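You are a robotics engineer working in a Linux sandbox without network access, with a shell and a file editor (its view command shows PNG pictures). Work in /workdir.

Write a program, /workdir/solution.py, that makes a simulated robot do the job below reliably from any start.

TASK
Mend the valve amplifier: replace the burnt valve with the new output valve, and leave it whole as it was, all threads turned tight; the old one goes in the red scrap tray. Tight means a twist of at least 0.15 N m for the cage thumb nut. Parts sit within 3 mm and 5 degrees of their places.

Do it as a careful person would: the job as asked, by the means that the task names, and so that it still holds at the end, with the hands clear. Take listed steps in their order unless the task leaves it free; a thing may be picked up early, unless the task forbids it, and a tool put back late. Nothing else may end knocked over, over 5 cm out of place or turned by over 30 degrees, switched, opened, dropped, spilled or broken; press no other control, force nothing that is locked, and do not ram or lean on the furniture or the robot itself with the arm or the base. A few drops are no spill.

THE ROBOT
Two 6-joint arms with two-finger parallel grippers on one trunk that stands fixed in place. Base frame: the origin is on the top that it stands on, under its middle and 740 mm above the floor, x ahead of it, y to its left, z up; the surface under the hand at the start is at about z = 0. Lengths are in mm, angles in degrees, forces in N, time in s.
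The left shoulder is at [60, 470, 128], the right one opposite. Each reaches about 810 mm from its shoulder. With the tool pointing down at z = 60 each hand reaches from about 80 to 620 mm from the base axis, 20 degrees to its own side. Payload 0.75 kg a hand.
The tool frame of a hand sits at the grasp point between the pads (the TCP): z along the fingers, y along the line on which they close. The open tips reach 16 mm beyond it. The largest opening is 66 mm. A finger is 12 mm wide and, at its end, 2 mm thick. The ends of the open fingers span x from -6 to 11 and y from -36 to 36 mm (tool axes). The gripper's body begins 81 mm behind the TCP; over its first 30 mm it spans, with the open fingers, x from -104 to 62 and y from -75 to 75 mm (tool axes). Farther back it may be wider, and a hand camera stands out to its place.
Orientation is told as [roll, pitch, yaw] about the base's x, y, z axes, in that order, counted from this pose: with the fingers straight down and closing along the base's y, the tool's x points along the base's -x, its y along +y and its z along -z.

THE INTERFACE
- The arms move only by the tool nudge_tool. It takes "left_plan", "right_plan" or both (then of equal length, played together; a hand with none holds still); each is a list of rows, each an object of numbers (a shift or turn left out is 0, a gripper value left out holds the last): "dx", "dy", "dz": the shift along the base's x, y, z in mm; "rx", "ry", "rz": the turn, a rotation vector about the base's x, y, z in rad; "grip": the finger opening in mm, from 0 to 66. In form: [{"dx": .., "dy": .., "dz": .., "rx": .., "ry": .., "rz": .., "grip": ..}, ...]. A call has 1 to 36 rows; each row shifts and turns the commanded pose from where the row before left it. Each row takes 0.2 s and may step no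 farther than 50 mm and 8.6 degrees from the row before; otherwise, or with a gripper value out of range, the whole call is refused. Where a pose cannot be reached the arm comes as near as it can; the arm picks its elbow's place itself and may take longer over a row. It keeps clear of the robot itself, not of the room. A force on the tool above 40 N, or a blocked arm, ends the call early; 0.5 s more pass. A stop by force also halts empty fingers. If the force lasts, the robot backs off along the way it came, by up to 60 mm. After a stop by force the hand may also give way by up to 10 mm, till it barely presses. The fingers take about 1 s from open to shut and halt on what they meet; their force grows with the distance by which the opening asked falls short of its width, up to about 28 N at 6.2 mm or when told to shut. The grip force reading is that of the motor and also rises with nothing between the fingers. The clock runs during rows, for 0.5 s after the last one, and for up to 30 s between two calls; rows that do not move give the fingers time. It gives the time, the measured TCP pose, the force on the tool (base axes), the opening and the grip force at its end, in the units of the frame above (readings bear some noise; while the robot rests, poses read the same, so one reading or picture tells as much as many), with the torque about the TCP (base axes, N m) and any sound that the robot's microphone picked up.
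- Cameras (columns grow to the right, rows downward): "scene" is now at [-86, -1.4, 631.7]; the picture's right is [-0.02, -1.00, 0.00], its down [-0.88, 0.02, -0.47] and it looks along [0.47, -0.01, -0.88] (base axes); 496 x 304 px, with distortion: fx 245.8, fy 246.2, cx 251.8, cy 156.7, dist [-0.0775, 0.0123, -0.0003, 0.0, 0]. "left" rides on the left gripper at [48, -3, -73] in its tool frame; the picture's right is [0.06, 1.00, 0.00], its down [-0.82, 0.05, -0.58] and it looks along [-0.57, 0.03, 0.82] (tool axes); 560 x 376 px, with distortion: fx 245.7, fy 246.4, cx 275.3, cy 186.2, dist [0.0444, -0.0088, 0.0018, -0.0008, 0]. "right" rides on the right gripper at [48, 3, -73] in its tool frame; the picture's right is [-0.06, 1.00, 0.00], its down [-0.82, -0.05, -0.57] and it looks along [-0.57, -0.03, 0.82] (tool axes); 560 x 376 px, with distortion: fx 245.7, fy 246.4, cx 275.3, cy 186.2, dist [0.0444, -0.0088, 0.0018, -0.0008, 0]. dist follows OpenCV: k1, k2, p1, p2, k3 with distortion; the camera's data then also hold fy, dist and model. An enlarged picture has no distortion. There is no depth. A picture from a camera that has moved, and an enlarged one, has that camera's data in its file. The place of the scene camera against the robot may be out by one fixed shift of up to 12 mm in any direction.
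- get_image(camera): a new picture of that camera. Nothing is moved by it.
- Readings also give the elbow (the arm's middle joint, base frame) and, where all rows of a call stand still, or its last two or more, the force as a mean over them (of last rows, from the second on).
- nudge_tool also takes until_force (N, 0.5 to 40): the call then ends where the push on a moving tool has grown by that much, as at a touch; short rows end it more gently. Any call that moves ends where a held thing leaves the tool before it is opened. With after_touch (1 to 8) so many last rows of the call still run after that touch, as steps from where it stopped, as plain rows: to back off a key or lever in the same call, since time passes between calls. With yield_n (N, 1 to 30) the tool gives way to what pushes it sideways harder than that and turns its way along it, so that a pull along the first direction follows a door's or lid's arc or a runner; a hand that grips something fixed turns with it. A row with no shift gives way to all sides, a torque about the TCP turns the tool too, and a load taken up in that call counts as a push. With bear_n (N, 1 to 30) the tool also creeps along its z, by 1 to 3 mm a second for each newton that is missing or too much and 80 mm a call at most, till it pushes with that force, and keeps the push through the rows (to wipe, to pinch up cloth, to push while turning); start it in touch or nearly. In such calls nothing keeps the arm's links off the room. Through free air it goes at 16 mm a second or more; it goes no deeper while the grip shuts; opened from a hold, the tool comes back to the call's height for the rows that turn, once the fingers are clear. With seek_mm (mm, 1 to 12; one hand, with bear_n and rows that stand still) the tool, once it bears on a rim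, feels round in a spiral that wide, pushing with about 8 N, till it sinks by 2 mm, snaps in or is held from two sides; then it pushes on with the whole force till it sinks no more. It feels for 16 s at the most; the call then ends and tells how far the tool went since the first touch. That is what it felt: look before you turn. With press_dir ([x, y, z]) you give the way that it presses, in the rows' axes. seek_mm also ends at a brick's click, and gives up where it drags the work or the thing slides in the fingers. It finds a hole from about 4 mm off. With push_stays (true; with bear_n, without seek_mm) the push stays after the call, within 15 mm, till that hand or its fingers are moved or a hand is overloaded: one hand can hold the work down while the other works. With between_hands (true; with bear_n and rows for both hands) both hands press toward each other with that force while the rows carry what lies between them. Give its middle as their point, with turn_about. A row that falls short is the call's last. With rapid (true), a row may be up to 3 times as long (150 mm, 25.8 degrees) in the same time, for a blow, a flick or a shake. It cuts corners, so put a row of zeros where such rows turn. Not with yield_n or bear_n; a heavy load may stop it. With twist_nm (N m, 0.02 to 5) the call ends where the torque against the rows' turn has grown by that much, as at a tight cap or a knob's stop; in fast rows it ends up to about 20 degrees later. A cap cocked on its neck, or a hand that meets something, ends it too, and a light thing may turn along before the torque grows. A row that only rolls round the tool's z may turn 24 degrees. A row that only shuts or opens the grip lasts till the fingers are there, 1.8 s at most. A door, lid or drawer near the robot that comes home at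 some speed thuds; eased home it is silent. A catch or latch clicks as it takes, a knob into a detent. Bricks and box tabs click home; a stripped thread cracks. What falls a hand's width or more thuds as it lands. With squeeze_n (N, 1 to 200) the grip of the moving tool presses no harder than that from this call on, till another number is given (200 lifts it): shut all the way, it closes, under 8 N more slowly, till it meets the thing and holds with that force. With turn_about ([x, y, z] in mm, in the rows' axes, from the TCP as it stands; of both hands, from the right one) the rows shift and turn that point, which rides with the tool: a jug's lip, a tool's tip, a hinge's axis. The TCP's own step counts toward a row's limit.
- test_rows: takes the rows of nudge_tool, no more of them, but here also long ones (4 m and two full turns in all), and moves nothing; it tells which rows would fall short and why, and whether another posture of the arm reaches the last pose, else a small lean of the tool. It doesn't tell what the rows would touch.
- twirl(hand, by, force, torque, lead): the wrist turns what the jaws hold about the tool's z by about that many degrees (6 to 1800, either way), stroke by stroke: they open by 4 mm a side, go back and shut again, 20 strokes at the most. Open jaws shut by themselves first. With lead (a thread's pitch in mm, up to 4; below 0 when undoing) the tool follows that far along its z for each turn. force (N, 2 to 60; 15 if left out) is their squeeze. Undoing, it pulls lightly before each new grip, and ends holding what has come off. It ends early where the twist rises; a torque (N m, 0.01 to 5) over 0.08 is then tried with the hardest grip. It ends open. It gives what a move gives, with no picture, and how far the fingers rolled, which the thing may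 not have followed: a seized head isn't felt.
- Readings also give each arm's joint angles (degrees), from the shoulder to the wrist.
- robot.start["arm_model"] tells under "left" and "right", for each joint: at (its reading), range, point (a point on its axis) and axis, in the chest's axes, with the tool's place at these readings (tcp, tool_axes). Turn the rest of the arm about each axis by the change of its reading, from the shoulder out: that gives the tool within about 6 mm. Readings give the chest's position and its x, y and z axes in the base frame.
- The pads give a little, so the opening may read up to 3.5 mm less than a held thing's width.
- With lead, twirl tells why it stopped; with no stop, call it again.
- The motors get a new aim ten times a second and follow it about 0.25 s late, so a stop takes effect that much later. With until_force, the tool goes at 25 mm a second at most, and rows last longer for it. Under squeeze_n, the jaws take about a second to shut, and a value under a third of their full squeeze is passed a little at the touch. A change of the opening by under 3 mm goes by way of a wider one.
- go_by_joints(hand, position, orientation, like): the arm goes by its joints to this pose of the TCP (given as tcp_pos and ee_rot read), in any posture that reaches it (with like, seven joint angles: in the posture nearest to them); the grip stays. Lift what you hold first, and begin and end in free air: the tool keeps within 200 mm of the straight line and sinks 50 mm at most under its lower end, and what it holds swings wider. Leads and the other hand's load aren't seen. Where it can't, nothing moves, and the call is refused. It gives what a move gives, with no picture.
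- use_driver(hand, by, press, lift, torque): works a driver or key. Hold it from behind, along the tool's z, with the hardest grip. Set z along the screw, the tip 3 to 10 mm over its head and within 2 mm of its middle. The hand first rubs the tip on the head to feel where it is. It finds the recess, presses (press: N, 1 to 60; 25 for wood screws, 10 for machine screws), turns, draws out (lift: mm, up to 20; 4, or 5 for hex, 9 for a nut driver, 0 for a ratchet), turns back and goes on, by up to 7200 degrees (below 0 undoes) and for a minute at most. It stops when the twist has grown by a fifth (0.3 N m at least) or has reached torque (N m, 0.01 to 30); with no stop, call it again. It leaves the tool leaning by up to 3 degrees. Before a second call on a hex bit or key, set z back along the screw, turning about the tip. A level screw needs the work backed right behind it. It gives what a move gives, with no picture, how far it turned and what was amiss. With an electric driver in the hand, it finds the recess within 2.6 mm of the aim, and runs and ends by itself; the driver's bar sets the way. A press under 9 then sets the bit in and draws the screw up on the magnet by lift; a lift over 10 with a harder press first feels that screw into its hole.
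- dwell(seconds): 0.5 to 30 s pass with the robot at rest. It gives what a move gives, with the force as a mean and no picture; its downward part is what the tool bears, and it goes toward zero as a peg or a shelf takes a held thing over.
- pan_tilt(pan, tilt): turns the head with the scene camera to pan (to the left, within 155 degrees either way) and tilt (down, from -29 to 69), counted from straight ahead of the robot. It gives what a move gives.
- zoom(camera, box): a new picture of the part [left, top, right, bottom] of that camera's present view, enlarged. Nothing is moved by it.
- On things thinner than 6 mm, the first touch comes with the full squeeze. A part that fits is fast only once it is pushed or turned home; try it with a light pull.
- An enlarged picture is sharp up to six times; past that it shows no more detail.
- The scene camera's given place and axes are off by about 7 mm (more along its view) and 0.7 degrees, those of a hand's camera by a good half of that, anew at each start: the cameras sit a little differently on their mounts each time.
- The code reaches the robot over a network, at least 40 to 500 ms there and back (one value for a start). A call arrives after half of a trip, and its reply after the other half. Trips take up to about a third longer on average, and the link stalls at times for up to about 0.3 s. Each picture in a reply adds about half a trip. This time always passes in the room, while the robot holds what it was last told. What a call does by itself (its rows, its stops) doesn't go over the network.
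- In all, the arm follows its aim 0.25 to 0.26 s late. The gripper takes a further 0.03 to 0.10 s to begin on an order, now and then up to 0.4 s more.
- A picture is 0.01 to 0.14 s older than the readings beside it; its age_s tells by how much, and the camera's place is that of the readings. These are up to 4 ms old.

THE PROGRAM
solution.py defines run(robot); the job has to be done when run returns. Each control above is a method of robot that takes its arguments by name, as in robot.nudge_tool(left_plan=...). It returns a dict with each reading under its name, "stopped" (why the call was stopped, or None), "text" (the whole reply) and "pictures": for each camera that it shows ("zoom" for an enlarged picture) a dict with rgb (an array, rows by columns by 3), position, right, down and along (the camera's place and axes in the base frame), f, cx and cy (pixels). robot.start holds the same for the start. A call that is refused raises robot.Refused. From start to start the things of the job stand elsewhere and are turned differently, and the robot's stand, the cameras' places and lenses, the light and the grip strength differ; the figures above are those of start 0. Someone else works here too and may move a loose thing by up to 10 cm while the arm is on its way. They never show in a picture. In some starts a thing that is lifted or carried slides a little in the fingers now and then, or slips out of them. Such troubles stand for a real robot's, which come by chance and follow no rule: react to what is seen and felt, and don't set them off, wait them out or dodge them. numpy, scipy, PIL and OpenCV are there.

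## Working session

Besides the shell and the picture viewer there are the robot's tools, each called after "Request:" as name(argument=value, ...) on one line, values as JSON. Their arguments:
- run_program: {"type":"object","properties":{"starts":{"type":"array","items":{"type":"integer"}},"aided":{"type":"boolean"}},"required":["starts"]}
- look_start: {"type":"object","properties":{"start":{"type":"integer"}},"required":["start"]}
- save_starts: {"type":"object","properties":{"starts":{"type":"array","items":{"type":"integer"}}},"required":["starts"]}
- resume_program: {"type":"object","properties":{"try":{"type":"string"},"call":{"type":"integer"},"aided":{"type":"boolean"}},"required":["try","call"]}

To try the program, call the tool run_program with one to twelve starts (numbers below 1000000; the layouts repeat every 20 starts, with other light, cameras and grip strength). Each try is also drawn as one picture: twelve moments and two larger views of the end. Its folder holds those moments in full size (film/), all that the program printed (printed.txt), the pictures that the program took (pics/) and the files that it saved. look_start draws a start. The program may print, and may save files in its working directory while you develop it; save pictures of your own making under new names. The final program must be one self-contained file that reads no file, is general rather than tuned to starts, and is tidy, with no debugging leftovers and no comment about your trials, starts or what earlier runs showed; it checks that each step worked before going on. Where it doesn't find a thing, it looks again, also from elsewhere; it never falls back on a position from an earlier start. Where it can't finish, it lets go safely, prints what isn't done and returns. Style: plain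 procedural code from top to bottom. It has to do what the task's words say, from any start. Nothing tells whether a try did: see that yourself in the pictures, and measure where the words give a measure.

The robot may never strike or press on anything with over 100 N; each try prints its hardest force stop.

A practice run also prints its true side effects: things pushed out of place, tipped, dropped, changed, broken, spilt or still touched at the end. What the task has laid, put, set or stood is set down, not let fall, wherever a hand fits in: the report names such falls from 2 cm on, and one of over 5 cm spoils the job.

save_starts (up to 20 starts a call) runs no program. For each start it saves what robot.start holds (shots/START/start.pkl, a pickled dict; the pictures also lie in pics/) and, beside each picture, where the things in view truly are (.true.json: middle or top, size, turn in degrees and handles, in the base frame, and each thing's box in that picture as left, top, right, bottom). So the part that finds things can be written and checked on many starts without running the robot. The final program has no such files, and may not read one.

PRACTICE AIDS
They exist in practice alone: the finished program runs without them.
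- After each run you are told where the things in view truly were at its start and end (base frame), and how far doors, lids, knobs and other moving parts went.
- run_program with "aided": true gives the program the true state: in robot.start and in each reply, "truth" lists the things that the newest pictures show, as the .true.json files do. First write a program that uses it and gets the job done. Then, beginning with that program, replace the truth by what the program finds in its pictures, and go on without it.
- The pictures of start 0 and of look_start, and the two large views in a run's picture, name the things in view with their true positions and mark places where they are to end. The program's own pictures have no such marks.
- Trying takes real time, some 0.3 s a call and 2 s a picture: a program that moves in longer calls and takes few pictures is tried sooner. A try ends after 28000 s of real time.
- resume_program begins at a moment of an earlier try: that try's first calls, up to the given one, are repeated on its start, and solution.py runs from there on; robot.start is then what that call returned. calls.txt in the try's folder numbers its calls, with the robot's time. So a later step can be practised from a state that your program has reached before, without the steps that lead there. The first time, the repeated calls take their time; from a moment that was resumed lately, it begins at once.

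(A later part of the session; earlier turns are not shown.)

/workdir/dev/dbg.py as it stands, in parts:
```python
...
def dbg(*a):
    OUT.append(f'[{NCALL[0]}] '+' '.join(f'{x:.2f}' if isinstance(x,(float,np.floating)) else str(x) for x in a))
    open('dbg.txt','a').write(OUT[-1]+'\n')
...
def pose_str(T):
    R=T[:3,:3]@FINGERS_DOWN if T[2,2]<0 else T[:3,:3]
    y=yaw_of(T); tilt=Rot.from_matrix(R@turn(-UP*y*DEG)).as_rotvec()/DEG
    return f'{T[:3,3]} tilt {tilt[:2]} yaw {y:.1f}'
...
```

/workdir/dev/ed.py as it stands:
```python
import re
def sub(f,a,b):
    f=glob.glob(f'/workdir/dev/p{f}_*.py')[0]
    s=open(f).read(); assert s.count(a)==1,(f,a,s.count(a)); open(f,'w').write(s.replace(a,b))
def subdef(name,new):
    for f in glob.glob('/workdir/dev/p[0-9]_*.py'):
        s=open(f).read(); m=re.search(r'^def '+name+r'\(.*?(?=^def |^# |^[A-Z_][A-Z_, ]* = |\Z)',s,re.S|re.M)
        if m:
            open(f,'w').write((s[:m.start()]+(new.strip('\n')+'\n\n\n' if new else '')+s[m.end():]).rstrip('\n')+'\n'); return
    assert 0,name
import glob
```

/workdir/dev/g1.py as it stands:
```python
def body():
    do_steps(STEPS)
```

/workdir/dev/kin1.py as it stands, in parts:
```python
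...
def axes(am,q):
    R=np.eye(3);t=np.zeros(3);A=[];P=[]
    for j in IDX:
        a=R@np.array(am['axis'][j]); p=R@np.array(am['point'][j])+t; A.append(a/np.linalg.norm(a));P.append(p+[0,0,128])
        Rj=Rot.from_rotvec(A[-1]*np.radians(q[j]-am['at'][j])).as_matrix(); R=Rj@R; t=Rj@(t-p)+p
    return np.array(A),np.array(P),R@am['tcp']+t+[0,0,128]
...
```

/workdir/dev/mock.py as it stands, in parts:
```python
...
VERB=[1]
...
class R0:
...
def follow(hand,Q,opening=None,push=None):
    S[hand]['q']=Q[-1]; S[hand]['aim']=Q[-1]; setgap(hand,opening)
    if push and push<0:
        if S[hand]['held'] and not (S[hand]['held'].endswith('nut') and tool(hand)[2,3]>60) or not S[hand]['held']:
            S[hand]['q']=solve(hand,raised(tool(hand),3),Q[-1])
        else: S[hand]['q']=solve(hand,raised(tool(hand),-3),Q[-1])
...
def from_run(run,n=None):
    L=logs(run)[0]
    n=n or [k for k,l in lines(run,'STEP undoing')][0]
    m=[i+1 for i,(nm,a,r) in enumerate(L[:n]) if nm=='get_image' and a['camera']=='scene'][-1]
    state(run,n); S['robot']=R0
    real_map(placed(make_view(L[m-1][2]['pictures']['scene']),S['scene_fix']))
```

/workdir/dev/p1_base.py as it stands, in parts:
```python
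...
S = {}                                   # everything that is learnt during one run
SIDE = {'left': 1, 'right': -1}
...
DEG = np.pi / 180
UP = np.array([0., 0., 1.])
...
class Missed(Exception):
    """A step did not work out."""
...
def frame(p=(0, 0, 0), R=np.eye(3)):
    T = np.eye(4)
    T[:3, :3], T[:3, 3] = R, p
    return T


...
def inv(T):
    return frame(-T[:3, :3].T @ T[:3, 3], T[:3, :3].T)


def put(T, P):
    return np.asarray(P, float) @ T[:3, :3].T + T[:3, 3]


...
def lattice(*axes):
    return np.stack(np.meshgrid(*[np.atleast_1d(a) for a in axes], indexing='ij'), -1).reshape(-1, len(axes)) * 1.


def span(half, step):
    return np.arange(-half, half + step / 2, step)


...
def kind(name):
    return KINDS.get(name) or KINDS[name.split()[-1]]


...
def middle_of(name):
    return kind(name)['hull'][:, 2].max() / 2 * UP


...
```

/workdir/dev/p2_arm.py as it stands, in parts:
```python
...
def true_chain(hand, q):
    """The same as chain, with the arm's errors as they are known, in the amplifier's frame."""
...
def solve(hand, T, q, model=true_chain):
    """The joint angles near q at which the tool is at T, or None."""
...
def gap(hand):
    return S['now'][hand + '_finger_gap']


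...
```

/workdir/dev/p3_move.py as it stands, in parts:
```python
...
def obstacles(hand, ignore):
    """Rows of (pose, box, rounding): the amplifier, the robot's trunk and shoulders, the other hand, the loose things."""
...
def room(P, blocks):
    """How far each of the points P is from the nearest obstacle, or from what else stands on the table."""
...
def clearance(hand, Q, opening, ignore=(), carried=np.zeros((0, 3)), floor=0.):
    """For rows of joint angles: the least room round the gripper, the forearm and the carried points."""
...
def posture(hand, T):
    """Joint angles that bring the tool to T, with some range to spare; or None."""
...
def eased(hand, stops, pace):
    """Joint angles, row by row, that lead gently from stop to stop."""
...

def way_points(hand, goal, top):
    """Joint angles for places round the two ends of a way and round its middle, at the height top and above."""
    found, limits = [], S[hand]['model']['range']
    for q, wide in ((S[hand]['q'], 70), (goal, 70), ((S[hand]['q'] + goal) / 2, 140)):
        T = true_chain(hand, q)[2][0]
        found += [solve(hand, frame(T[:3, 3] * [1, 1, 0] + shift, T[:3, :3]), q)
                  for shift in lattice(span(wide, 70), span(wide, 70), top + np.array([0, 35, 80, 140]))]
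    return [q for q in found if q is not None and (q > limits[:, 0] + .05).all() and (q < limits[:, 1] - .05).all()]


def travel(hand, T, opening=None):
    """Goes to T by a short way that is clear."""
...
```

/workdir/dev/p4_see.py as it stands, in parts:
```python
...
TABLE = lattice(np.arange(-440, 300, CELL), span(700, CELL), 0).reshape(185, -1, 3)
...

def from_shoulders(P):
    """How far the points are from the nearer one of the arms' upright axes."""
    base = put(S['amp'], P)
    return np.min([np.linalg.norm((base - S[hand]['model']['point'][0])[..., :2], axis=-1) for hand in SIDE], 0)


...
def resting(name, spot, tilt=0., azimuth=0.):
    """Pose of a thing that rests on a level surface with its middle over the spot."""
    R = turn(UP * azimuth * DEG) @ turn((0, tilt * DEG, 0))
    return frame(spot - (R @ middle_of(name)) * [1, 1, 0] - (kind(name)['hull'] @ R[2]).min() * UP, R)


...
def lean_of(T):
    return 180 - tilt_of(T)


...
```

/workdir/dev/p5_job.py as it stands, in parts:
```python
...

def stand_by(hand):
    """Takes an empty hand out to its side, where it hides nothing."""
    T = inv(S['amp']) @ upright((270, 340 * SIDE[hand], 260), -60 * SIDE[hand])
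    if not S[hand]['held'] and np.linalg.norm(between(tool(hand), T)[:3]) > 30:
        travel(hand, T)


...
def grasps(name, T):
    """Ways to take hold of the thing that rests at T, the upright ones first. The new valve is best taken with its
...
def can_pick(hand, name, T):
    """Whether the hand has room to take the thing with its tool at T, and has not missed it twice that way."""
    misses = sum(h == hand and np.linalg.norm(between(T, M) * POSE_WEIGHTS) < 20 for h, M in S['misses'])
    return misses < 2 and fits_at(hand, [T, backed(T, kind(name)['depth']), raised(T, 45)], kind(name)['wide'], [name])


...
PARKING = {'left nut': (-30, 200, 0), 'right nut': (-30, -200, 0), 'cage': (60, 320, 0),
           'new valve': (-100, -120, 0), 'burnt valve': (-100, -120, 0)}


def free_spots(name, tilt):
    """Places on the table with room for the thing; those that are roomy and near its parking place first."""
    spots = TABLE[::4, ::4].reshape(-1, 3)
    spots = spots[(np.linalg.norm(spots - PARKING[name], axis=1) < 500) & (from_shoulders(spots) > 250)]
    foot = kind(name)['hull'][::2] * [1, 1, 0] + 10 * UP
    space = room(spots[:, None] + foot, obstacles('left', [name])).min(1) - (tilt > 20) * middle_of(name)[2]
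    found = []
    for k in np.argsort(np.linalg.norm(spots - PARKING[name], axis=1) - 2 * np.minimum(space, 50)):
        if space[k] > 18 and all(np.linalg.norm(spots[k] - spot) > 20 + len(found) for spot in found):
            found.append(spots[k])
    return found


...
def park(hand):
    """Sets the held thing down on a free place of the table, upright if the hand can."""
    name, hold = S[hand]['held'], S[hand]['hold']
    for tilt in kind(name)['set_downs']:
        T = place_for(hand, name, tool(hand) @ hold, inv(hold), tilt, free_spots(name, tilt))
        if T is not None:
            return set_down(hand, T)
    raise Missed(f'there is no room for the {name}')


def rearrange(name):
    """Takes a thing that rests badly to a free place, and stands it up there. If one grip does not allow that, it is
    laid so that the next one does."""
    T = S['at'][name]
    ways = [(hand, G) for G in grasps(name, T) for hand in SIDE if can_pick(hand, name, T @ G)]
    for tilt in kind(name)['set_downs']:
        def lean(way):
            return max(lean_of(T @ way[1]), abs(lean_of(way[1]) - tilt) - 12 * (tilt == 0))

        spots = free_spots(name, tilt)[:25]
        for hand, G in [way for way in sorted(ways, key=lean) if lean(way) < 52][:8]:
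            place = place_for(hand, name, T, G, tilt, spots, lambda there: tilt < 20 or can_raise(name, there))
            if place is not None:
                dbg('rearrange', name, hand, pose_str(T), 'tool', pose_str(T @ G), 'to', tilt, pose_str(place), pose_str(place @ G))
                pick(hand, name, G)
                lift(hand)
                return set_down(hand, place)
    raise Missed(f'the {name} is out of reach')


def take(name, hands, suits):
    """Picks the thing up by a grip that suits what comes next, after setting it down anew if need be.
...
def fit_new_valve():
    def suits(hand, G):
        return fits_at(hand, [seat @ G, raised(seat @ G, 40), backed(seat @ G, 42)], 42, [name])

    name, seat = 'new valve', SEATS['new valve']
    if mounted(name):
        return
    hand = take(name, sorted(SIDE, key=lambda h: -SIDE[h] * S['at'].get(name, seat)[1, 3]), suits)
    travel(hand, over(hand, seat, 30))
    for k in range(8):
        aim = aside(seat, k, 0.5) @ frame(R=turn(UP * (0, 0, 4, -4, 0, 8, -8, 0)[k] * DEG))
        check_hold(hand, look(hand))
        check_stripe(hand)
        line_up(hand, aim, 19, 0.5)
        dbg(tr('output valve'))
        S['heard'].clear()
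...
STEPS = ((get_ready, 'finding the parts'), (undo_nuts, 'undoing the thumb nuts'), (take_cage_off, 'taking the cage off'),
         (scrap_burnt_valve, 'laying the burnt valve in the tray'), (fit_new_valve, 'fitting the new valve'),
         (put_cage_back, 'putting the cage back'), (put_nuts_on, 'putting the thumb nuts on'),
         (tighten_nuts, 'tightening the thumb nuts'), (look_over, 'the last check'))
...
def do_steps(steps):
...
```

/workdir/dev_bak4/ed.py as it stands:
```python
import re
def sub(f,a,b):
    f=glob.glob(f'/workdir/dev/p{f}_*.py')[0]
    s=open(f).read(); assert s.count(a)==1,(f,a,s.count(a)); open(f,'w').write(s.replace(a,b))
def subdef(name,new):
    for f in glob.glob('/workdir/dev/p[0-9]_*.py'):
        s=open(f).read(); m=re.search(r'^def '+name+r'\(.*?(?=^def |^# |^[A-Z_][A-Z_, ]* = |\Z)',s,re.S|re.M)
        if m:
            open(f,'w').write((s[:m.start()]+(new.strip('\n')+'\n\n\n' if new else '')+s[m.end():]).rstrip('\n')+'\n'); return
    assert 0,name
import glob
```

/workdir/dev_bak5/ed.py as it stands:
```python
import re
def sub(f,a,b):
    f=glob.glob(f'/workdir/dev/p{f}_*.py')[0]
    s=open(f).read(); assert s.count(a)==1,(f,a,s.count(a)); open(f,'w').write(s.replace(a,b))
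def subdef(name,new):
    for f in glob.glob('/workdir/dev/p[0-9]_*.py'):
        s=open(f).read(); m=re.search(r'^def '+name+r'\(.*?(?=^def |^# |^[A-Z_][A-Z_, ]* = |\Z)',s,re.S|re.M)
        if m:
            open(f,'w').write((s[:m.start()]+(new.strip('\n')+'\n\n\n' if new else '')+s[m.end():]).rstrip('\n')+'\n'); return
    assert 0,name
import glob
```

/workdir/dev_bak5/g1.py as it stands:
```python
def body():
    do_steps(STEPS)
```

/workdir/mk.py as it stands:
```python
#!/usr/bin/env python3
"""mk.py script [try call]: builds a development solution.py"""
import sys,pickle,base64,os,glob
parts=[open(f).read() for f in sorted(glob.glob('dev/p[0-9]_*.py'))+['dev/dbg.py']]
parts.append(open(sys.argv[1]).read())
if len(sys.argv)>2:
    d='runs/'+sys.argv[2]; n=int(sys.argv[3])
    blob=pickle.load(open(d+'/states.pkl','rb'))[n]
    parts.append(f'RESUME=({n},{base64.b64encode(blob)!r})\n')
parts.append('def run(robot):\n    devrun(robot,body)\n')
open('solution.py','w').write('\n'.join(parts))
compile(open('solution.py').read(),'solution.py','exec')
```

```bash
cd /workdir; cat > /tmp/e1.py <<'E'
exec(open('/workdir/dev/ed.py').read())
subdef('way_points','''
def way_points(hand, goal, top):
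    """Joint angles for places round the two ends of a way and round its middle, up to well over the height top."""
    found, limits = [], S[hand]['model']['range']
    for q, wide in ((S[hand]['q'], 70), (goal, 70), ((S[hand]['q'] + goal) / 2, 140)):
        T = true_chain(hand, q)[2][0]
        heights = np.r_[np.arange(top - 60, T[2, 3], -60), top + np.array([0, 35, 80, 140])]
        found += [solve(hand, frame(T[:3, 3] * [1, 1, 0] + shift, T[:3, :3]), q)
                  for shift in lattice(span(wide, 70), span(wide, 70), heights)]
    return [q for q in found if q is not None and (q > limits[:, 0] + .05).all() and (q < limits[:, 1] - .05).all()]
''')
subdef('free_spots','''
def free_spots(hand, name, tilt):
    """Places on the table that the hand reaches with ease and that have room for the thing; those that are roomy and
    near its parking place first."""
    spots = TABLE[::4, ::4].reshape(-1, 3)
    x, y, _ = put(S['amp'], spots).T
    spots = spots[(from_shoulders(spots) > 250) & (from_shoulders(spots, [hand]) < 570) & (x > -20)
                  & ((x > 70) | (y * SIDE[hand] > 60))]
    foot = kind(name)['hull'][::2] * [1, 1, 0] + 10 * UP
    space = room(spots[:, None] + foot, obstacles(hand, [name])).min(1) - (20 < tilt < 135) * middle_of(name)[2]
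    found = []
    for k in np.argsort(np.linalg.norm(spots - PARKING[name], axis=1) - 2 * np.minimum(space, 50)):
        if space[k] > 18 and all(np.linalg.norm(spots[k] - spot) > 20 + len(found) for spot in found):
            found.append(spots[k])
    return found
''')
sub(4,'''def from_shoulders(P):
    """How far the points are from the nearer one of the arms' upright axes."""
    base = put(S['amp'], P)
    return np.min([np.linalg.norm((base - S[hand]['model']['point'][0])[..., :2], axis=-1) for hand in SIDE], 0)''','''def from_shoulders(P, hands=SIDE):
    """How far the points are from the nearest of the arms' upright axes."""
    base = put(S['amp'], P)
    return np.min([np.linalg.norm((base - S[hand]['model']['point'][0])[..., :2], axis=-1) for hand in hands], 0)''')
sub(5,"inv(hold), tilt, free_spots(name, tilt))","inv(hold), tilt, free_spots(hand, name, tilt))")
sub(5,"spots = free_spots(name, tilt)[:25]","spots = {hand: free_spots(hand, name, tilt)[:25] for hand in SIDE}")
sub(5,"G, tilt, spots, lambda there","G, tilt, spots[hand], lambda there")
sub(5,"""'new valve': (-100, -120, 0), 'burnt valve': (-100, -120, 0)}""","""'new valve': (-110, 0, 0), 'burnt valve': (-100, -120, 0)}""")
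E
python3 /tmp/e1.py
cat > /tmp/a.py <<'E'
exec(open('/workdir/dev/mock.py').read())
import copy,traceback
VERB[0]=1
for run in ('024_start18','024_start15'):
    from_run(run); do_steps(STEPS[1:])
from_run('024_start7'); do_steps(STEPS[1:4]); S.pop('robot'); base=copy.deepcopy(S)
for name,tilt,spot,ax in (('new valve',92,(-30,279,0),(1,.3)),('right nut',90,(-83,173,0),(-1,-.3)),('right nut',180,(-70,-100,0),(-1,-.3))):
    S.clear(); S.update(copy.deepcopy(base)); S['robot']=R0
    S['at'][name]=resting(name,np.array(spot,float),tilt,np.degrees(np.arctan2(ax[1],ax[0])))
    try:
        if name=='new valve': fit_new_valve()
        else: take(name,['right'],lambda _,G: lean_of(G)<5)
    except Missed as e: print('MISSED',e)
E
python3 /tmp/a.py | grep -v "STEP\|twists\|^above\|^valve\|^$"; ./mk.py dev/g1.py
```

```text
take cage left [  0.    0.  149.5] tilt [0. 0.] yaw -90.0
take burnt valve right [  0.    -4.15 130.  ] tilt [20.  0.] yaw -90.0
rearrange new valve left [-141.15 -203.89   17.54] tilt [87.1  14.12] yaw 99.2 tool [-151.16 -142.25   22.86] tilt [14.81  2.4 ] yaw -80.8 to 92 [-114.78   30.51   17.64] tilt [44.02 76.2 ] yaw 150.0 [-168.89   61.75   22.69] tilt [ 7.38 12.78] yaw -30.0
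rearrange new valve left [-114.78   30.51   17.64] tilt [44.02 76.2 ] yaw 150.0 tool [-175.36   65.49   22.43] tilt [-20.   -34.64] yaw -30.0 to 0 [-104.   68.    0.] tilt [0. 0.] yaw 90.0 [-104.     60.77   69.74] tilt [52. -0.] yaw -90.0
take new valve left [-104.    69.5   74. ] tilt [-0. -0.] yaw 90.0
take cage left [ 72.  340.   93.5] tilt [-0. -0.] yaw -90.0
take left nut left [ -8.  210.5  23.5] tilt [-0. -0.] yaw -90.0
take right nut right [ -24.  -205.5   23.5] tilt [ 0. -0.] yaw -90.0
The amplifier is mended.
take cage left [  0.    0.  149.5] tilt [0. 0.] yaw -90.0
take burnt valve right [  0.     0.09 131.14] tilt [10. -0.] yaw 90.0
take new valve left [-88.09 -10.25  73.91] tilt [ 0.35 -0.26] yaw 0.0
take cage left [136.  484.   93.5] tilt [ 0. -0.] yaw -90.0
take left nut left [-104.   114.5   23.5] tilt [-0.  0.] yaw -90.0
take right nut right [-104.39 -237.45   23.5 ] tilt [0. 0.] yaw -105.0
The amplifier is mended.
take cage left [  0.    0.  149.5] tilt [0. 0.] yaw -90.0
take burnt valve right [  0.     2.87 130.62] tilt [-10.   0.] yaw 90.0
The amplifier is mended.
rearrange new valve left [-71.16 266.65  17.64] tilt [ 25.29 -84.29] yaw 16.7 tool [ -8.07 285.58  23.48] tilt [-2.87  9.58] yaw -163.3 to 92 [-189.22  142.51   17.64] tilt [ 44.   -76.21] yaw 30.0 [-132.17  175.45   23.48] tilt [-5.    8.66] yaw -150.0
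rearrange new valve left [-189.22  142.51   17.64] tilt [ 44.   -76.21] yaw 30.0 tool [-128.64  177.49   22.43] tilt [-20.    34.64] yaw -150.0 to 0 [-104.  116.    0.] tilt [0. 0.] yaw -30.0 [-110.26  119.61   69.74] tilt [-26.   -45.03] yaw 150.0
take new valve left [-102.7   115.25   74.  ] tilt [0. 0.] yaw -30.0
rearrange right nut left [-73.9  175.73  12.  ] tilt [ 25.86 -86.2 ] yaw -163.3 tool [-94.43 169.57  17.93] tilt [ 11.49 -38.31] yaw -163.3 to 0 [-120.  116.    0.] tilt [0. 0.] yaw -30.0 [-125.14  118.97   21.43] tilt [-25.  -43.3] yaw -30.0
rearrange right nut left [-120.  116.    0.] tilt [0. 0.] yaw -30.0 tool [-120.04  116.07   23.62] tilt [-8.66 -5.  ] yaw -60.0 to 0 [-120.  116.    0.] tilt [0. 0.] yaw -30.0 [-120.04  116.07   23.62] tilt [-8.66 -5.  ] yaw -60.0
rearrange right nut left [-120.  116.    0.] tilt [-0.  0.] yaw -30.0 tool [-120.04  116.07   23.62] tilt [-8.66 -5.  ] yaw -60.0 to 0 [-120.  116.    0.] tilt [0. 0.] yaw -30.0 [-120.04  116.07   23.62] tilt [-8.66 -5.  ] yaw -60.0
rearrange right nut left [-120.  116.    0.] tilt [-0.  0.] yaw -30.0 tool [-120.04  116.07   23.62] tilt [-8.66 -5.  ] yaw -60.0 to 0 [-120.  116.    0.] tilt [0. 0.] yaw -30.0 [-120.04  116.07   23.62] tilt [-8.66 -5.  ] yaw -60.0
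rearrange right nut left [-120.  116.    0.] tilt [-0.  0.] yaw -30.0 tool [-120.04  116.07   23.62] tilt [-8.66 -5.  ] yaw -60.0 to 0 [-120.  116.    0.] tilt [0. 0.] yaw -30.0 [-120.04  116.07   23.62] tilt [-8.66 -5.  ] yaw -60.0
MISSED there is no good grip on the right nut
rearrange right nut left [ -70. -100.   19.] tilt [-0.  0.] yaw -163.3 tool [ -68.5  -100.09   20.5 ] tilt [-0. -0.] yaw -3.3 to 180 [-88. 132.  19.] tilt [-0.  0.] yaw -130.0 [-86.7  132.75  20.5 ] tilt [ 0. -0.] yaw 30.0
MISSED the left hand finds no clear way
```

```bash
cd /workdir; cat > /tmp/a.py <<'E'
exec(open('/workdir/dev/mock.py').read())
import copy,traceback
VERB[0]=0
from_run('024_start7'); do_steps(STEPS[1:4]); S.pop('robot'); base=copy.deepcopy(S)
VERB[0]=2
for name,tilt,spot,ax in (('right nut',180,(-70,-100,0),(-1,-.3)),):
    S.clear(); S.update(copy.deepcopy(base)); S['robot']=R0
    S['at'][name]=resting(name,np.array(spot,float),tilt,np.degrees(np.arctan2(ax[1],ax[0])))
    try:
        if name=='new valve': fit_new_valve()
        else: take(name,['right'],lambda _,G: lean_of(G)<5)
    except Missed as e:
        tb=e.__traceback__
        while tb.tb_next: print(tb.tb_frame.f_code.co_name,end=' '); tb=tb.tb_next
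        f=tb.tb_frame.f_locals; print(e)
        print(pose_str(f['start']),pose_str(f['T']),f['stops'][:2]/DEG,f['ends'],len(f['stops']),f['_'])
        Q=eased('left',f['stops'][:2],18); print(clearance('left',Q,f['wide'],carried=f['carried']).round())
        print(np.isinf(f['cost'][0]).sum(),np.isinf(f['cost'][1]).sum())
        print({k:v[:3,3] for k,v in S['at'].items()})
E
python3 /tmp/a.py
```

```text
The amplifier is mended.
rearrange right nut left [ -70. -100.   19.] tilt [-0.  0.] yaw -163.3 tool [ -68.5  -100.09   20.5 ] tilt [-0. -0.] yaw -3.3 to 180 [-88. 132.  19.] tilt [-0.  0.] yaw -130.0 [-86.7  132.75  20.5 ] tilt [ 0. -0.] yaw 30.0
travel left 15 [[-11.0, 165.0, 260.0], [-69.0, -100.0, 70.0]] ends [70.56 12.92]
<module> take rearrange set_down the left hand finds no clear way
[ -68.5  -100.07   38.5 ] tilt [-0. -0.] yaw -3.3 [-86.7  132.75  40.5 ] tilt [-0. -0.] yaw 30.0 [[ 88.2   53.6   41.42  -4.26  86.33  85.4 ]
 [ 89.83   8.29 118.7   -4.33  54.37 120.6 ]] [ 6.51 20.  ] 53 102
[  7.   6.   2.  -5.  -9.  -5.  -8. -10. -19. -25. -25. -25. -23. -19.  -9.   2.   9.  14.  19.  20.]
51 2
{'tray': array([  90.11, -275.66,   -0.59]), 'new valve': array([-111.25, -136.33,   -0.12]), 'left nut': array([-24., 212.,   0.]), 'cage': array([120., 340.,  -0.]), 'burnt valve': array([  90.2 , -292.69,   16.  ])}
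```

```bash
cd /workdir; cat > /tmp/e1.py <<'E'
exec(open('/workdir/dev/ed.py').read())
subdef('travel','''
def clear_way(hand, goal, opening, margin):
    """The stops of a short way to the joint angles goal that keeps that margin, but for its tight ends; or None."""
    H = S[hand]
    carried = put(H['hold'], kind(H['held'])['hull']) if H['held'] else np.zeros((0, 3))
    stops = np.array([H['q'], goal])
    ends, at_ends = true_chain(hand, stops)[2][:, :3, 3], clearance(hand, stops, opening, carried=carried)

    def is_clear(Q):
        far = np.linalg.norm(true_chain(hand, Q)[2][:, None, :3, 3] - ends, axis=2)
        return clearance(hand, Q, opening, carried=carried) > np.minimum((at_ends + 0.2 * far).min(1) - 2, margin)

    if not is_clear(eased(hand, stops, 18)).all():
        more = np.array(way_points(hand, goal, ends[:, 2].max()) + [goal])
        stops = np.vstack([stops, more[is_clear(more)]])
    places = np.c_[true_chain(hand, stops)[2][:, :3, 3], 60 * stops]
    cost, checked = 30 + np.linalg.norm(places[:, None] - places, axis=2), set()
    for _ in range(1500):
        onward, way = dijkstra(cost, indices=1, return_predecessors=True)[1], [0]
        if onward[0] < 0:
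            break
        while way[-1] != 1:
            way.append(onward[way[-1]])
        for a, b in zip(way, way[1:]):
            if (a, b) not in checked and not is_clear(eased(hand, stops[[a, b]], 18)).all():
                cost[a, b] = cost[b, a] = np.inf
                break
            checked.add((a, b))
        else:
            dbg('travel', hand, _, places[way[1:], :3].round().tolist(), 'ends', at_ends, margin)
            return stops[way]
    return None


def travel(hand, T, opening=None):
    """Goes to T by a short way that is clear."""
    goal = posture(hand, T)
    if goal is None:
        raise Missed(f'the {hand} hand cannot reach')
    for margin in (14, 3):
        stops = clear_way(hand, goal, max(gap(hand), opening or 0), margin)
        if stops is not None:
            return follow(hand, eased(hand, stops, 20 if S[hand]['held'] else 32), opening)
    raise Missed(f'the {hand} hand finds no clear way')
''')
sub(5,'''    ways = [(hand, G) for G in grasps(name, T) for hand in SIDE if can_pick(hand, name, T @ G)]
''','''    ways = [(hand, G) for G in grasps(name, T) for hand in nearer_first(T) if can_pick(hand, name, T @ G)]
''')
sub(5,'''            return max(lean_of(T @ way[1]), abs(lean_of(way[1]) - tilt) - 12 * (tilt == 0))
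''','''            return round(max(lean_of(T @ way[1]), abs(lean_of(way[1]) - tilt) - 12 * (tilt == 0)))
''')
sub(5,'''def stand_by(hand):''','''def nearer_first(T):
    return sorted(SIDE, key=lambda hand: from_shoulders(T[:3, 3], [hand]))


def stand_by(hand):''')
sub(5,"take(name, sorted(SIDE, key=lambda h: -SIDE[h] * S['at'].get(name, seat)[1, 3]), suits)","take(name, nearer_first(S['at'].get(name, seat)), suits)")
E
python3 /tmp/e1.py; python3 /tmp/a.py | tail -12;  ./mk.py dev/g1.py
```

```text
travel right 7 [[-69.0, -170.0, 75.0], [-87.0, -203.0, 40.0]] ends [ 6.51 20.  ] 3
travel right 0 [[120.0, -336.0, 260.0]] ends [12.93 91.46] 14
rearrange right nut right [ -88. -204.   19.] tilt [0. 0.] yaw -100.0 tool [ -92.36 -205.59   19.36] tilt [ 13.68 -37.59] yaw 20.0 to 100 [ 168.   -421.36   15.12] tilt [ 75.91 -30.1 ] yaw 106.7 [ 168.   -420.9    19.74] tilt [40. -0.] yaw -90.0
travel right 0 [[-123.0, -217.0, 58.0]] ends [91.46 33.97] 14
travel right 59 [[-22.0, -276.0, 75.0], [105.0, -395.0, 75.0], [168.0, -421.0, 40.0]] ends [18.  20.4] 14
travel right 0 [[120.0, -336.0, 260.0]] ends [12.43 91.46] 14
rearrange right nut right [ 168.   -421.5    11.59] tilt [ 80.93 -46.72] yaw 90.0 tool [ 168.   -402.36   19.45] tilt [-40.   0.] yaw -90.0 to 12 [ -89.71 -204.99    1.46] tilt [-6.05 10.36] yaw -29.4 [ -92.92 -206.84   21.81] tilt [ 19.   -32.91] yaw -150.0
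travel right 0 [[168.0, -370.0, 58.0]] ends [91.46 20.76] 14
travel right 75 [[168.0, -402.0, 77.0], [6.0, -260.0, 122.0], [-93.0, -207.0, 42.0]] ends [13.71 20.06] 14
travel right 0 [[120.0, -336.0, 260.0]] ends [14.34 91.46] 14
take right nut right [ -88.  -202.5   23.5] tilt [ 0. -0.] yaw 90.0
travel right 0 [[-88.0, -203.0, 73.0]] ends [91.46 32.5 ] 14
```

Request:
run_program(starts=[18,15,3,2,8,9], aided=true)

```text
start 18: the program ran to its end; ended at 946 s after 425 calls; force stops 0; side effects: none; picture: runs/027_start18/film.png
truly, at the start (base frame, mm): valve cage middle [252.0, 100.0, 104.0], turned -90.0 degrees; output valve middle [252.0, 154.0, 100.0], turned -90.0 degrees; output valve middle [106.0, -61.0, 15.0], turned -172.0 degrees; rectifier valve middle [252.0, 46.0, 100.0], turned -90.0 degrees; cage thumb nut middle [252.0, 222.0, 68.0], turned -90.0 degrees; cage thumb nut middle [252.0, -22.0, 68.0], turned -90.0 degrees; burnt valve middle [252.0, 100.0, 100.0], turned -90.0 degrees; red scrap tray top [345.0, -175.0, 4.0], turned -90.0 degrees; amplifier chassis middle [293.0, 100.0, 62.0], turned -90.0 degrees; leaflet middle [540.0, 152.0, 133.0], turned -81.0 degrees; valve holder middle [143.0, -224.0, 10.0], turned 10.0 degrees; scrap tray middle [345.0, -175.0, 17.0], turned -90.0 degrees
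truly, at the end (base frame, mm): valve cage middle [252.0, 100.0, 104.0], turned -90.0 degrees; output valve middle [252.0, 154.0, 100.0], turned -90.0 degrees; output valve middle [252.0, 100.0, 100.0], turned -89.0 degrees; rectifier valve middle [252.0, 46.0, 100.0], turned -90.0 degrees; cage thumb nut middle [252.0, 222.0, 67.0], turned 1.0 degrees; cage thumb nut middle [252.0, -22.0, 67.0], turned 162.0 degrees; burnt valve middle [344.0, -170.0, 19.0], turned 168.0 degrees; red scrap tray top [345.0, -175.0, 4.0], turned -90.0 degrees; valve holder middle [143.0, -224.0, 10.0], turned 10.0 degrees; scrap tray middle [345.0, -175.0, 17.0], turned -90.0 degrees; amplifier chassis middle [293.0, 100.0, 62.0], turned -90.0 degrees; leaflet middle [540.0, 152.0, 133.0], turned -81.0 degrees
The amplifier is mended.

start 15: the program ran to its end; ended at 779 s after 360 calls; force stops 0; side effects: none; picture: runs/027_start15/film.png
truly, at the start (base frame, mm): valve cage middle [152.0, 100.0, 104.0], turned -90.0 degrees; output valve middle [152.0, 154.0, 100.0], turned -90.0 degrees; output valve middle [63.0, 90.0, 43.0], turned -73.0 degrees; rectifier valve middle [152.0, 46.0, 100.0], turned -90.0 degrees; cage thumb nut middle [152.0, 222.0, 68.0], turned -90.0 degrees; cage thumb nut middle [152.0, -22.0, 68.0], turned -90.0 degrees; burnt valve middle [152.0, 100.0, 100.0], turned -90.0 degrees; red scrap tray top [245.0, -175.0, 4.0], turned -90.0 degrees; leaflet middle [422.0, 226.0, 133.0], turned -97.0 degrees; amplifier chassis middle [193.0, 100.0, 62.0], turned -90.0 degrees; valve holder middle [135.0, -220.0, 10.0], turned 0.0 degrees; scrap tray middle [245.0, -175.0, 17.0], turned -90.0 degrees
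truly, at the end (base frame, mm): valve cage middle [152.0, 99.0, 104.0], turned -90.0 degrees; output valve middle [152.0, 154.0, 100.0], turned -90.0 degrees; output valve middle [152.0, 100.0, 100.0], turned -90.0 degrees; rectifier valve middle [152.0, 46.0, 100.0], turned -90.0 degrees; cage thumb nut middle [152.0, 222.0, 67.0], turned -138.0 degrees; cage thumb nut middle [152.0, -22.0, 67.0], turned -141.0 degrees; burnt valve middle [243.0, -178.0, 19.0], turned -11.0 degrees; red scrap tray top [245.0, -175.0, 4.0], turned -90.0 degrees; leaflet middle [422.0, 226.0, 133.0], turned -97.0 degrees; scrap tray middle [245.0, -175.0, 17.0], turned -90.0 degrees; valve holder middle [135.0, -220.0, 10.0], turned 0.0 degrees; amplifier chassis middle [193.0, 100.0, 62.0], turned -90.0 degrees
The amplifier is mended.

start 3: the program ran to its end; ended at 758 s after 332 calls; force stops 0; side effects: none; picture: runs/027_start3/film.png
truly, at the start (base frame, mm): valve cage middle [252.0, 50.0, 104.0], turned -90.0 degrees; output valve middle [252.0, 104.0, 100.0], turned -90.0 degrees; output valve middle [114.0, 8.0, 43.0], turned 144.0 degrees; rectifier valve middle [252.0, -4.0, 100.0], turned -90.0 degrees; cage thumb nut middle [252.0, 172.0, 68.0], turned -90.0 degrees; cage thumb nut middle [252.0, -72.0, 68.0], turned -90.0 degrees; burnt valve middle [252.0, 50.0, 100.0], turned -90.0 degrees; red scrap tray top [345.0, -225.0, 4.0], turned -90.0 degrees; amplifier chassis middle [293.0, 50.0, 62.0], turned -90.0 degrees; scrap tray middle [345.0, -225.0, 17.0], turned -90.0 degrees; leaflet middle [532.0, -54.0, 133.0], turned -89.0 degrees; valve holder middle [235.0, -270.0, 10.0], turned 0.0 degrees
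truly, at the end (base frame, mm): valve cage middle [253.0, 50.0, 104.0], turned -90.0 degrees; output valve middle [252.0, 104.0, 100.0], turned -90.0 degrees; output valve middle [252.0, 50.0, 100.0], turned -90.0 degrees; rectifier valve middle [252.0, -4.0, 100.0], turned -90.0 degrees; cage thumb nut middle [252.0, 172.0, 67.0], turned -80.0 degrees; cage thumb nut middle [252.0, -72.0, 67.0], turned 153.0 degrees; burnt valve middle [346.0, -232.0, 19.0], turned -168.0 degrees; red scrap tray top [345.0, -225.0, 4.0], turned -90.0 degrees; valve holder middle [235.0, -270.0, 10.0], turned 0.0 degrees; scrap tray middle [345.0, -225.0, 17.0], turned -90.0 degrees; amplifier chassis middle [293.0, 50.0, 62.0], turned -90.0 degrees; leaflet middle [532.0, -54.0, 133.0], turned -89.0 degrees
The amplifier is mended.

start 2: the program ran to its end; ended at 879 s after 347 calls; force stops 0; side effects: none; picture: runs/027_start2/film.png
truly, at the start (base frame, mm): valve cage middle [202.0, 100.0, 104.0], turned -90.0 degrees; output valve middle [202.0, 154.0, 100.0], turned -90.0 degrees; output valve middle [42.0, 138.0, 43.0], turned 111.0 degrees; rectifier valve middle [202.0, 46.0, 100.0], turned -90.0 degrees; cage thumb nut middle [202.0, 222.0, 68.0], turned -90.0 degrees; cage thumb nut middle [202.0, -22.0, 68.0], turned -90.0 degrees; burnt valve middle [202.0, 100.0, 100.0], turned -90.0 degrees; red scrap tray top [295.0, -175.0, 4.0], turned -90.0 degrees; amplifier chassis middle [243.0, 100.0, 62.0], turned -90.0 degrees; leaflet middle [524.0, 91.0, 133.0], turned -86.0 degrees; valve holder middle [185.0, -220.0, 10.0], turned 0.0 degrees; scrap tray middle [295.0, -175.0, 17.0], turned -90.0 degrees
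truly, at the end (base frame, mm): valve cage middle [203.0, 100.0, 104.0], turned -90.0 degrees; output valve middle [202.0, 154.0, 100.0], turned -90.0 degrees; output valve middle [202.0, 100.0, 100.0], turned -90.0 degrees; rectifier valve middle [202.0, 46.0, 100.0], turned -90.0 degrees; cage thumb nut middle [202.0, 222.0, 67.0], turned 114.0 degrees; cage thumb nut middle [202.0, -22.0, 67.0], turned -48.0 degrees; burnt valve middle [286.0, -183.0, 19.0], turned -175.0 degrees; red scrap tray top [295.0, -175.0, 4.0], turned -90.0 degrees; valve holder middle [185.0, -220.0, 10.0], turned 0.0 degrees; scrap tray middle [295.0, -175.0, 17.0], turned -90.0 degrees; amplifier chassis middle [243.0, 100.0, 62.0], turned -90.0 degrees; leaflet middle [524.0, 91.0, 133.0], turned -86.0 degrees
The amplifier is mended.

start 8: the program ran to its end; ended at 842 s after 349 calls; force stops 0; side effects: none; picture: runs/027_start8/film.png
truly, at the start (base frame, mm): valve cage middle [202.0, 50.0, 104.0], turned -90.0 degrees; output valve middle [202.0, 104.0, 100.0], turned -90.0 degrees; output valve middle [5.0, -183.0, 43.0], turned 43.0 degrees; rectifier valve middle [202.0, -4.0, 100.0], turned -90.0 degrees; cage thumb nut middle [202.0, 172.0, 68.0], turned -90.0 degrees; cage thumb nut middle [202.0, -72.0, 68.0], turned -90.0 degrees; burnt valve middle [202.0, 50.0, 100.0], turned -90.0 degrees; red scrap tray top [295.0, -225.0, 4.0], turned -90.0 degrees; amplifier chassis middle [243.0, 50.0, 62.0], turned -90.0 degrees; scrap tray middle [295.0, -225.0, 17.0], turned -90.0 degrees; valve holder middle [185.0, -270.0, 10.0], turned 0.0 degrees; leaflet middle [514.0, -5.0, 133.0], turned -84.0 degrees
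truly, at the end (base frame, mm): valve cage middle [203.0, 50.0, 104.0], turned -90.0 degrees; output valve middle [202.0, 104.0, 100.0], turned -90.0 degrees; output valve middle [202.0, 50.0, 100.0], turned -89.0 degrees; rectifier valve middle [202.0, -4.0, 100.0], turned -90.0 degrees; cage thumb nut middle [202.0, 172.0, 67.0], turned -114.0 degrees; cage thumb nut middle [202.0, -72.0, 67.0], turned -11.0 degrees; burnt valve middle [296.0, -231.0, 19.0], turned -169.0 degrees; red scrap tray top [295.0, -225.0, 4.0], turned -90.0 degrees; valve holder middle [185.0, -270.0, 10.0], turned 0.0 degrees; scrap tray middle [295.0, -225.0, 17.0], turned -90.0 degrees; amplifier chassis middle [243.0, 50.0, 62.0], turned -90.0 degrees; leaflet middle [514.0, -5.0, 133.0], turned -84.0 degrees
The amplifier is mended.

start 9: the program ran to its end; ended at 849 s after 380 calls; force stops 0; side effects: none; picture: runs/027_start9/film.png
truly, at the start (base frame, mm): valve cage middle [152.0, 50.0, 104.0], turned -90.0 degrees; output valve middle [152.0, 104.0, 100.0], turned -90.0 degrees; output valve middle [41.0, 115.0, 43.0], turned 72.0 degrees; rectifier valve middle [152.0, -4.0, 100.0], turned -90.0 degrees; cage thumb nut middle [152.0, 172.0, 68.0], turned -90.0 degrees; cage thumb nut middle [152.0, -72.0, 68.0], turned -90.0 degrees; burnt valve middle [152.0, 50.0, 100.0], turned -90.0 degrees; red scrap tray top [245.0, -225.0, 4.0], turned -90.0 degrees; leaflet middle [430.0, 23.0, 133.0], turned -86.0 degrees; amplifier chassis middle [193.0, 50.0, 62.0], turned -90.0 degrees; scrap tray middle [245.0, -225.0, 17.0], turned -90.0 degrees; valve holder middle [135.0, -270.0, 10.0], turned 0.0 degrees
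truly, at the end (base frame, mm): valve cage middle [152.0, 50.0, 104.0], turned -90.0 degrees; output valve middle [152.0, 104.0, 100.0], turned -90.0 degrees; output valve middle [152.0, 50.0, 100.0], turned -90.0 degrees; rectifier valve middle [152.0, -4.0, 100.0], turned -90.0 degrees; cage thumb nut middle [152.0, 172.0, 67.0], turned -112.0 degrees; cage thumb nut middle [152.0, -72.0, 67.0], turned -55.0 degrees; burnt valve middle [247.0, -227.0, 19.0], turned -170.0 degrees; red scrap tray top [245.0, -225.0, 4.0], turned -90.0 degrees; scrap tray middle [245.0, -225.0, 17.0], turned -90.0 degrees; valve holder middle [135.0, -270.0, 10.0], turned 0.0 degrees; amplifier chassis middle [193.0, 50.0, 62.0], turned -90.0 degrees; leaflet middle [430.0, 23.0, 133.0], turned -86.0 degrees
The amplifier is mended.
```

```bash
cd /workdir; for r in runs/027*; do echo "== $r"; grep -h "TROUBLE\|twists\|above\|in hand\|rearrange\|\] take\|>>" $r/dbg.txt | grep -v "twirl" | cut -c1-420; done
```

```text
== runs/027_start15
[87] take cage left [  0.    0.  149.5] tilt [0. 0.] yaw -90.0
[115] take burnt valve right [  0.     0.09 131.14] tilt [10. -0.] yaw 90.0
[125]    >> nudge_tool heard: pop | STOPPED None
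[161] take new valve left [-88.1   -9.78  73.94] tilt [ 0.08 -0.07] yaw 18.1
[177] in hand [-0.01  0.01  1.04]
[193]    >> nudge_tool heard: snap | STOPPED None
[196] above 0.58 ['heard: snap'] [([0.0, 54.0, 100.0], -90.0, 0), ([0.0, 0.0, 100.0], -90.0, 0)]
[206] take cage left [140.44 485.49  93.92] tilt [0.16 0.1 ] yaw -90.1
[244] take left nut left [-103.93  115.4    23.52] tilt [-0.    0.01] yaw -90.0
[285] take right nut right [-104.65 -237.19   23.49] tilt [-0.07 -0.  ] yaw -105.0
[348] twists {'left': ([0.1, 0.14, 0.15, 0.1, 0.09, 0.11, 0.07, 0.18, 0.11, 0.1, 0.13, 0.11, 0.13, 0.17], [0.1, 0.31, 0.39, 0.4, 0.47, 0.39]), 'right': ([0.16, 0.1, 0.14, 0.15, 0.18, 0.13, 0.16, 0.15, 0.15, 0.17, 0.15, 0.14, 0.16, 0.14], [0.13, 0.33, 0.42, 0.49, 0.41, 0.47])} [([0.0, 122.0, 67.0], -138.0, 0), ([0.0, -122.0, 67.0], -141.0, 0)]
== runs/027_start18
[85] take cage left [  0.    0.  149.5] tilt [0. 0.] yaw -90.0
[113] take burnt valve right [  0.    -4.15 130.  ] tilt [20.  0.] yaw -90.0
[123]    >> nudge_tool heard: pop | STOPPED None
[155] rearrange new valve right [-140.97 -203.77   17.59] tilt [87.01 13.67] yaw 98.9 tool [-150.68 -142.09   22.72] tilt [14.82  2.33] yaw -81.1 to 92 [-98.78 -17.49  17.64] tilt [44.02 76.2 ] yaw 150.0 [-152.87   13.74   22.68] tilt [ 7.46 12.92] yaw -30.0
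[186] rearrange new valve left [-100.    -19.93   17.5 ] tilt [43.67 76.42] yaw 150.3 tool [-160.74   14.78   22.31] tilt [-19.85 -34.73] yaw -29.7 to 0 [-104.   68.    0.] tilt [0. 0.] yaw 90.0 [-104.     60.77   69.75] tilt [51.98 -0.  ] yaw -90.0
[223] take new valve left [-102.73   69.29   73.61] tilt [0.3  0.18] yaw -65.3
[236] in hand [ 0.    0.   -0.17]
[247]    >> nudge_tool heard: snap | STOPPED None
[250] above 0.75 ['heard: snap'] [([0.0, 54.0, 100.0], -90.0, 0), ([0.0, 0.0, 100.0], -89.0, 0)]
[260] take cage left [ 73.55 344.13  93.62] tilt [0.08 0.12] yaw -90.2
[294] take left nut left [ -9.26 210.73  23.54] tilt [-0.01  0.01] yaw -90.0
[321] take right nut right [ -25.73 -205.33   23.54] tilt [0.01 0.03] yaw -90.0
[413] twists {'left': ([0.15, 0.12, 0.16, 0.15, 0.14, 0.11, 0.16, 0.11, 0.17, 0.08, 0.17, 0.1, 0.1, 0.11], [0.08, 0.14, 0.35, 0.3, 0.43, 0.41]), 'right': ([0.13, 0.14, 0.13, 0.09, 0.08, 0.15, 0.15, 0.12, 0.13, 0.15, 0.14, 0.14, 0.14, 0.14], [0.14, 0.45, 0.26, 0.25, 0.26, 0.28, 0.28, 0.28, 0.25, 0.25, 0.29, 0.32, 0.29, 0.29, 0.3, 0.32, 0.26, 0.29, 0.35, 0.33, 0.33])} [([0.0, 122.0, 67.0], 1.0, 0), ([0.0, -122.0, 67.0]
== runs/027_start2
[90] take cage left [  0.    0.  149.5] tilt [0. 0.] yaw -90.0
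[122] take burnt valve right [  0.    -2.87 130.62] tilt [10.  0.] yaw -90.0
[132]    >> nudge_tool heard: pop | STOPPED None
[169] take new valve left [-161.33   37.05   73.83] tilt [0.09 0.19] yaw -160.1
[184] in hand [ 0.01 -0.01 -1.56]
[202]    >> nudge_tool heard: snap | STOPPED None
[205] above 0.93 ['heard: snap'] [([0.0, 54.0, 100.0], -90.0, 0), ([0.0, 0.0, 100.0], -90.0, 0)]
[215] take cage left [136.5  388.89  93.72] tilt [0.23 0.07] yaw -89.9
[245] take left nut left [ 69.63 214.11  23.56] tilt [-0.02  0.02] yaw 90.0
[272] take right nut right [ -88.93 -186.39   23.5 ] tilt [0.02 0.02] yaw 90.0
[335] twists {'left': ([0.12, 0.13, 0.13, 0.11, 0.15, 0.15, 0.1, 0.1, 0.14, 0.11, 0.14, 0.16, 0.1, 0.11], [0.08, 0.12, 0.41, 0.4, 0.41, 0.37]), 'right': ([0.16, 0.13, 0.09, 0.15, 0.13, 0.17, 0.12, 0.13, 0.12, 0.11, 0.11, 0.16, 0.1, 0.13], [0.12, 0.47, 0.43, 0.47, 0.48, 0.46])} [([0.0, 122.0, 67.0], 114.0, 0), ([0.0, -122.0, 67.0], -47.0, 0)]
== runs/027_start3
[82] take cage left [  0.    0.  149.5] tilt [0. 0.] yaw -90.0
[112] take burnt valve right [  0.   -1.5 131. ] tilt [0. 0.] yaw -90.0
[124]    >> nudge_tool heard: pop | STOPPED None
[165] take new valve left [-138.22  -43.28   73.99] tilt [0.14 0.13] yaw -126.5
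[179] in hand [ 0.    0.   -0.46]
[187]    >> nudge_tool heard: snap | STOPPED None
[190] above 0.75 ['heard: snap'] [([0.0, 54.0, 100.0], -90.0, 0), ([0.0, 0.0, 100.0], -89.0, 0)]
[200] take cage left [ 57.16 332.08  93.66] tilt [0.03 0.17] yaw -90.1
[230] take left nut left [-23.54 211.22  23.55] tilt [-0.01 -0.01] yaw -90.0
[256] take right nut right [ -89.34 -188.54   23.5 ] tilt [0.01 0.02] yaw -90.0
[320] twists {'left': ([0.14, 0.15, 0.09, 0.15, 0.12, 0.12, 0.11, 0.12, 0.09, 0.1, 0.13, 0.12, 0.1, 0.13], [0.11, 0.16, 0.43, 0.31, 0.26, 0.28]), 'right': ([0.13, 0.1, 0.12, 0.13, 0.15, 0.16, 0.13, 0.12, 0.13, 0.13, 0.15, 0.12, 0.14, 0.13], [0.17, 0.36, 0.44, 0.5, 0.53, 0.5])} [([0.0, 122.0, 67.0], -80.0, 0), ([0.0, -122.0, 67.0], 153.0, 0)]
== runs/027_start8
[87] take cage left [  0.    0.  149.5] tilt [0. 0.] yaw -90.0
[114] take burnt valve right [  0.   -1.5 131. ] tilt [0. 0.] yaw -90.0
[124]    >> nudge_tool heard: pop | STOPPED None
[165] take new valve right [-199.97 -230.43   74.54] tilt [-0.01  0.19] yaw 131.1
[179] in hand [ 0.01  0.01 -0.8 ]
[197]    >> nudge_tool heard: snap | STOPPED None
[200] above 1.62 ['heard: snap'] [([0.0, 54.0, 100.0], -90.0, 0), ([0.0, 0.0, 100.0], -89.0, 0)]
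[210] take cage left [104.58 317.88  93.61] tilt [0.01 0.09] yaw -90.0
[244] take left nut left [  4.01 211.37  23.53] tilt [-0.    0.01] yaw -90.0
[278] take right nut right [ -88.5  -187.03   23.51] tilt [0.01 0.01] yaw 90.0
[337] twists {'left': ([0.09, 0.1, 0.06, 0.11, 0.12, 0.14, 0.11, 0.13, 0.17, 0.09, 0.11, 0.12, 0.13, 0.12], [0.12, 0.22, 0.37, 0.38, 0.44, 0.44]), 'right': ([0.12, 0.16, 0.15, 0.17, 0.06, 0.15, 0.16, 0.16, 0.15, 0.15, 0.15, 0.15, 0.13, 0.17], [0.2, 0.47, 0.36, 0.36, 0.37, 0.43])} [([0.0, 122.0, 67.0], -113.0, 0), ([0.0, -122.0, 67.0], -11.0, 0)]
== runs/027_start9
[85] take cage left [  0.    0.  149.5] tilt [0. 0.] yaw -90.0
[117] take burnt valve right [  0.     0.09 131.14] tilt [10. -0.] yaw 90.0
[128]    >> nudge_tool heard: pop | STOPPED None
[171] take new valve left [-112.4    65.49   74.04] tilt [-0.08  0.38] yaw 161.2
[189] in hand [ 0.   -0.   -0.53]
[204]    >> nudge_tool heard: snap | STOPPED None
[207] above 1.13 ['heard: snap'] [([0.0, 54.0, 100.0], -90.0, 0), ([0.0, 0.0, 100.0], -90.0, 0)]
[220] take cage left [168.95 388.45  93.69] tilt [0.18 0.02] yaw -89.8
[271] take left nut left [-88.14 161.7   23.5 ] tilt [-0.02 -0.03] yaw -90.0
[299] take right nut right [ -88.62 -185.91   23.45] tilt [0.02 0.  ] yaw 75.0
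[368] twists {'left': ([0.19, 0.13, 0.11, 0.15, 0.12, 0.14, 0.13, 0.15, 0.13, 0.08, 0.08, 0.14, 0.11, 0.07], [0.14, 0.18, 0.39, 0.32, 0.32, 0.39]), 'right': ([0.1, 0.09, 0.13, 0.05, 0.08, 0.09, 0.14, 0.1, 0.06, 0.1, 0.12, 0.11, 0.04, 0.19], [0.12, 0.4, 0.31, 0.3, 0.33, 0.33])} [([0.0, 122.0, 67.0], -112.0, 0), ([0.0, -122.0, 67.0], -55.0, 0)]
```

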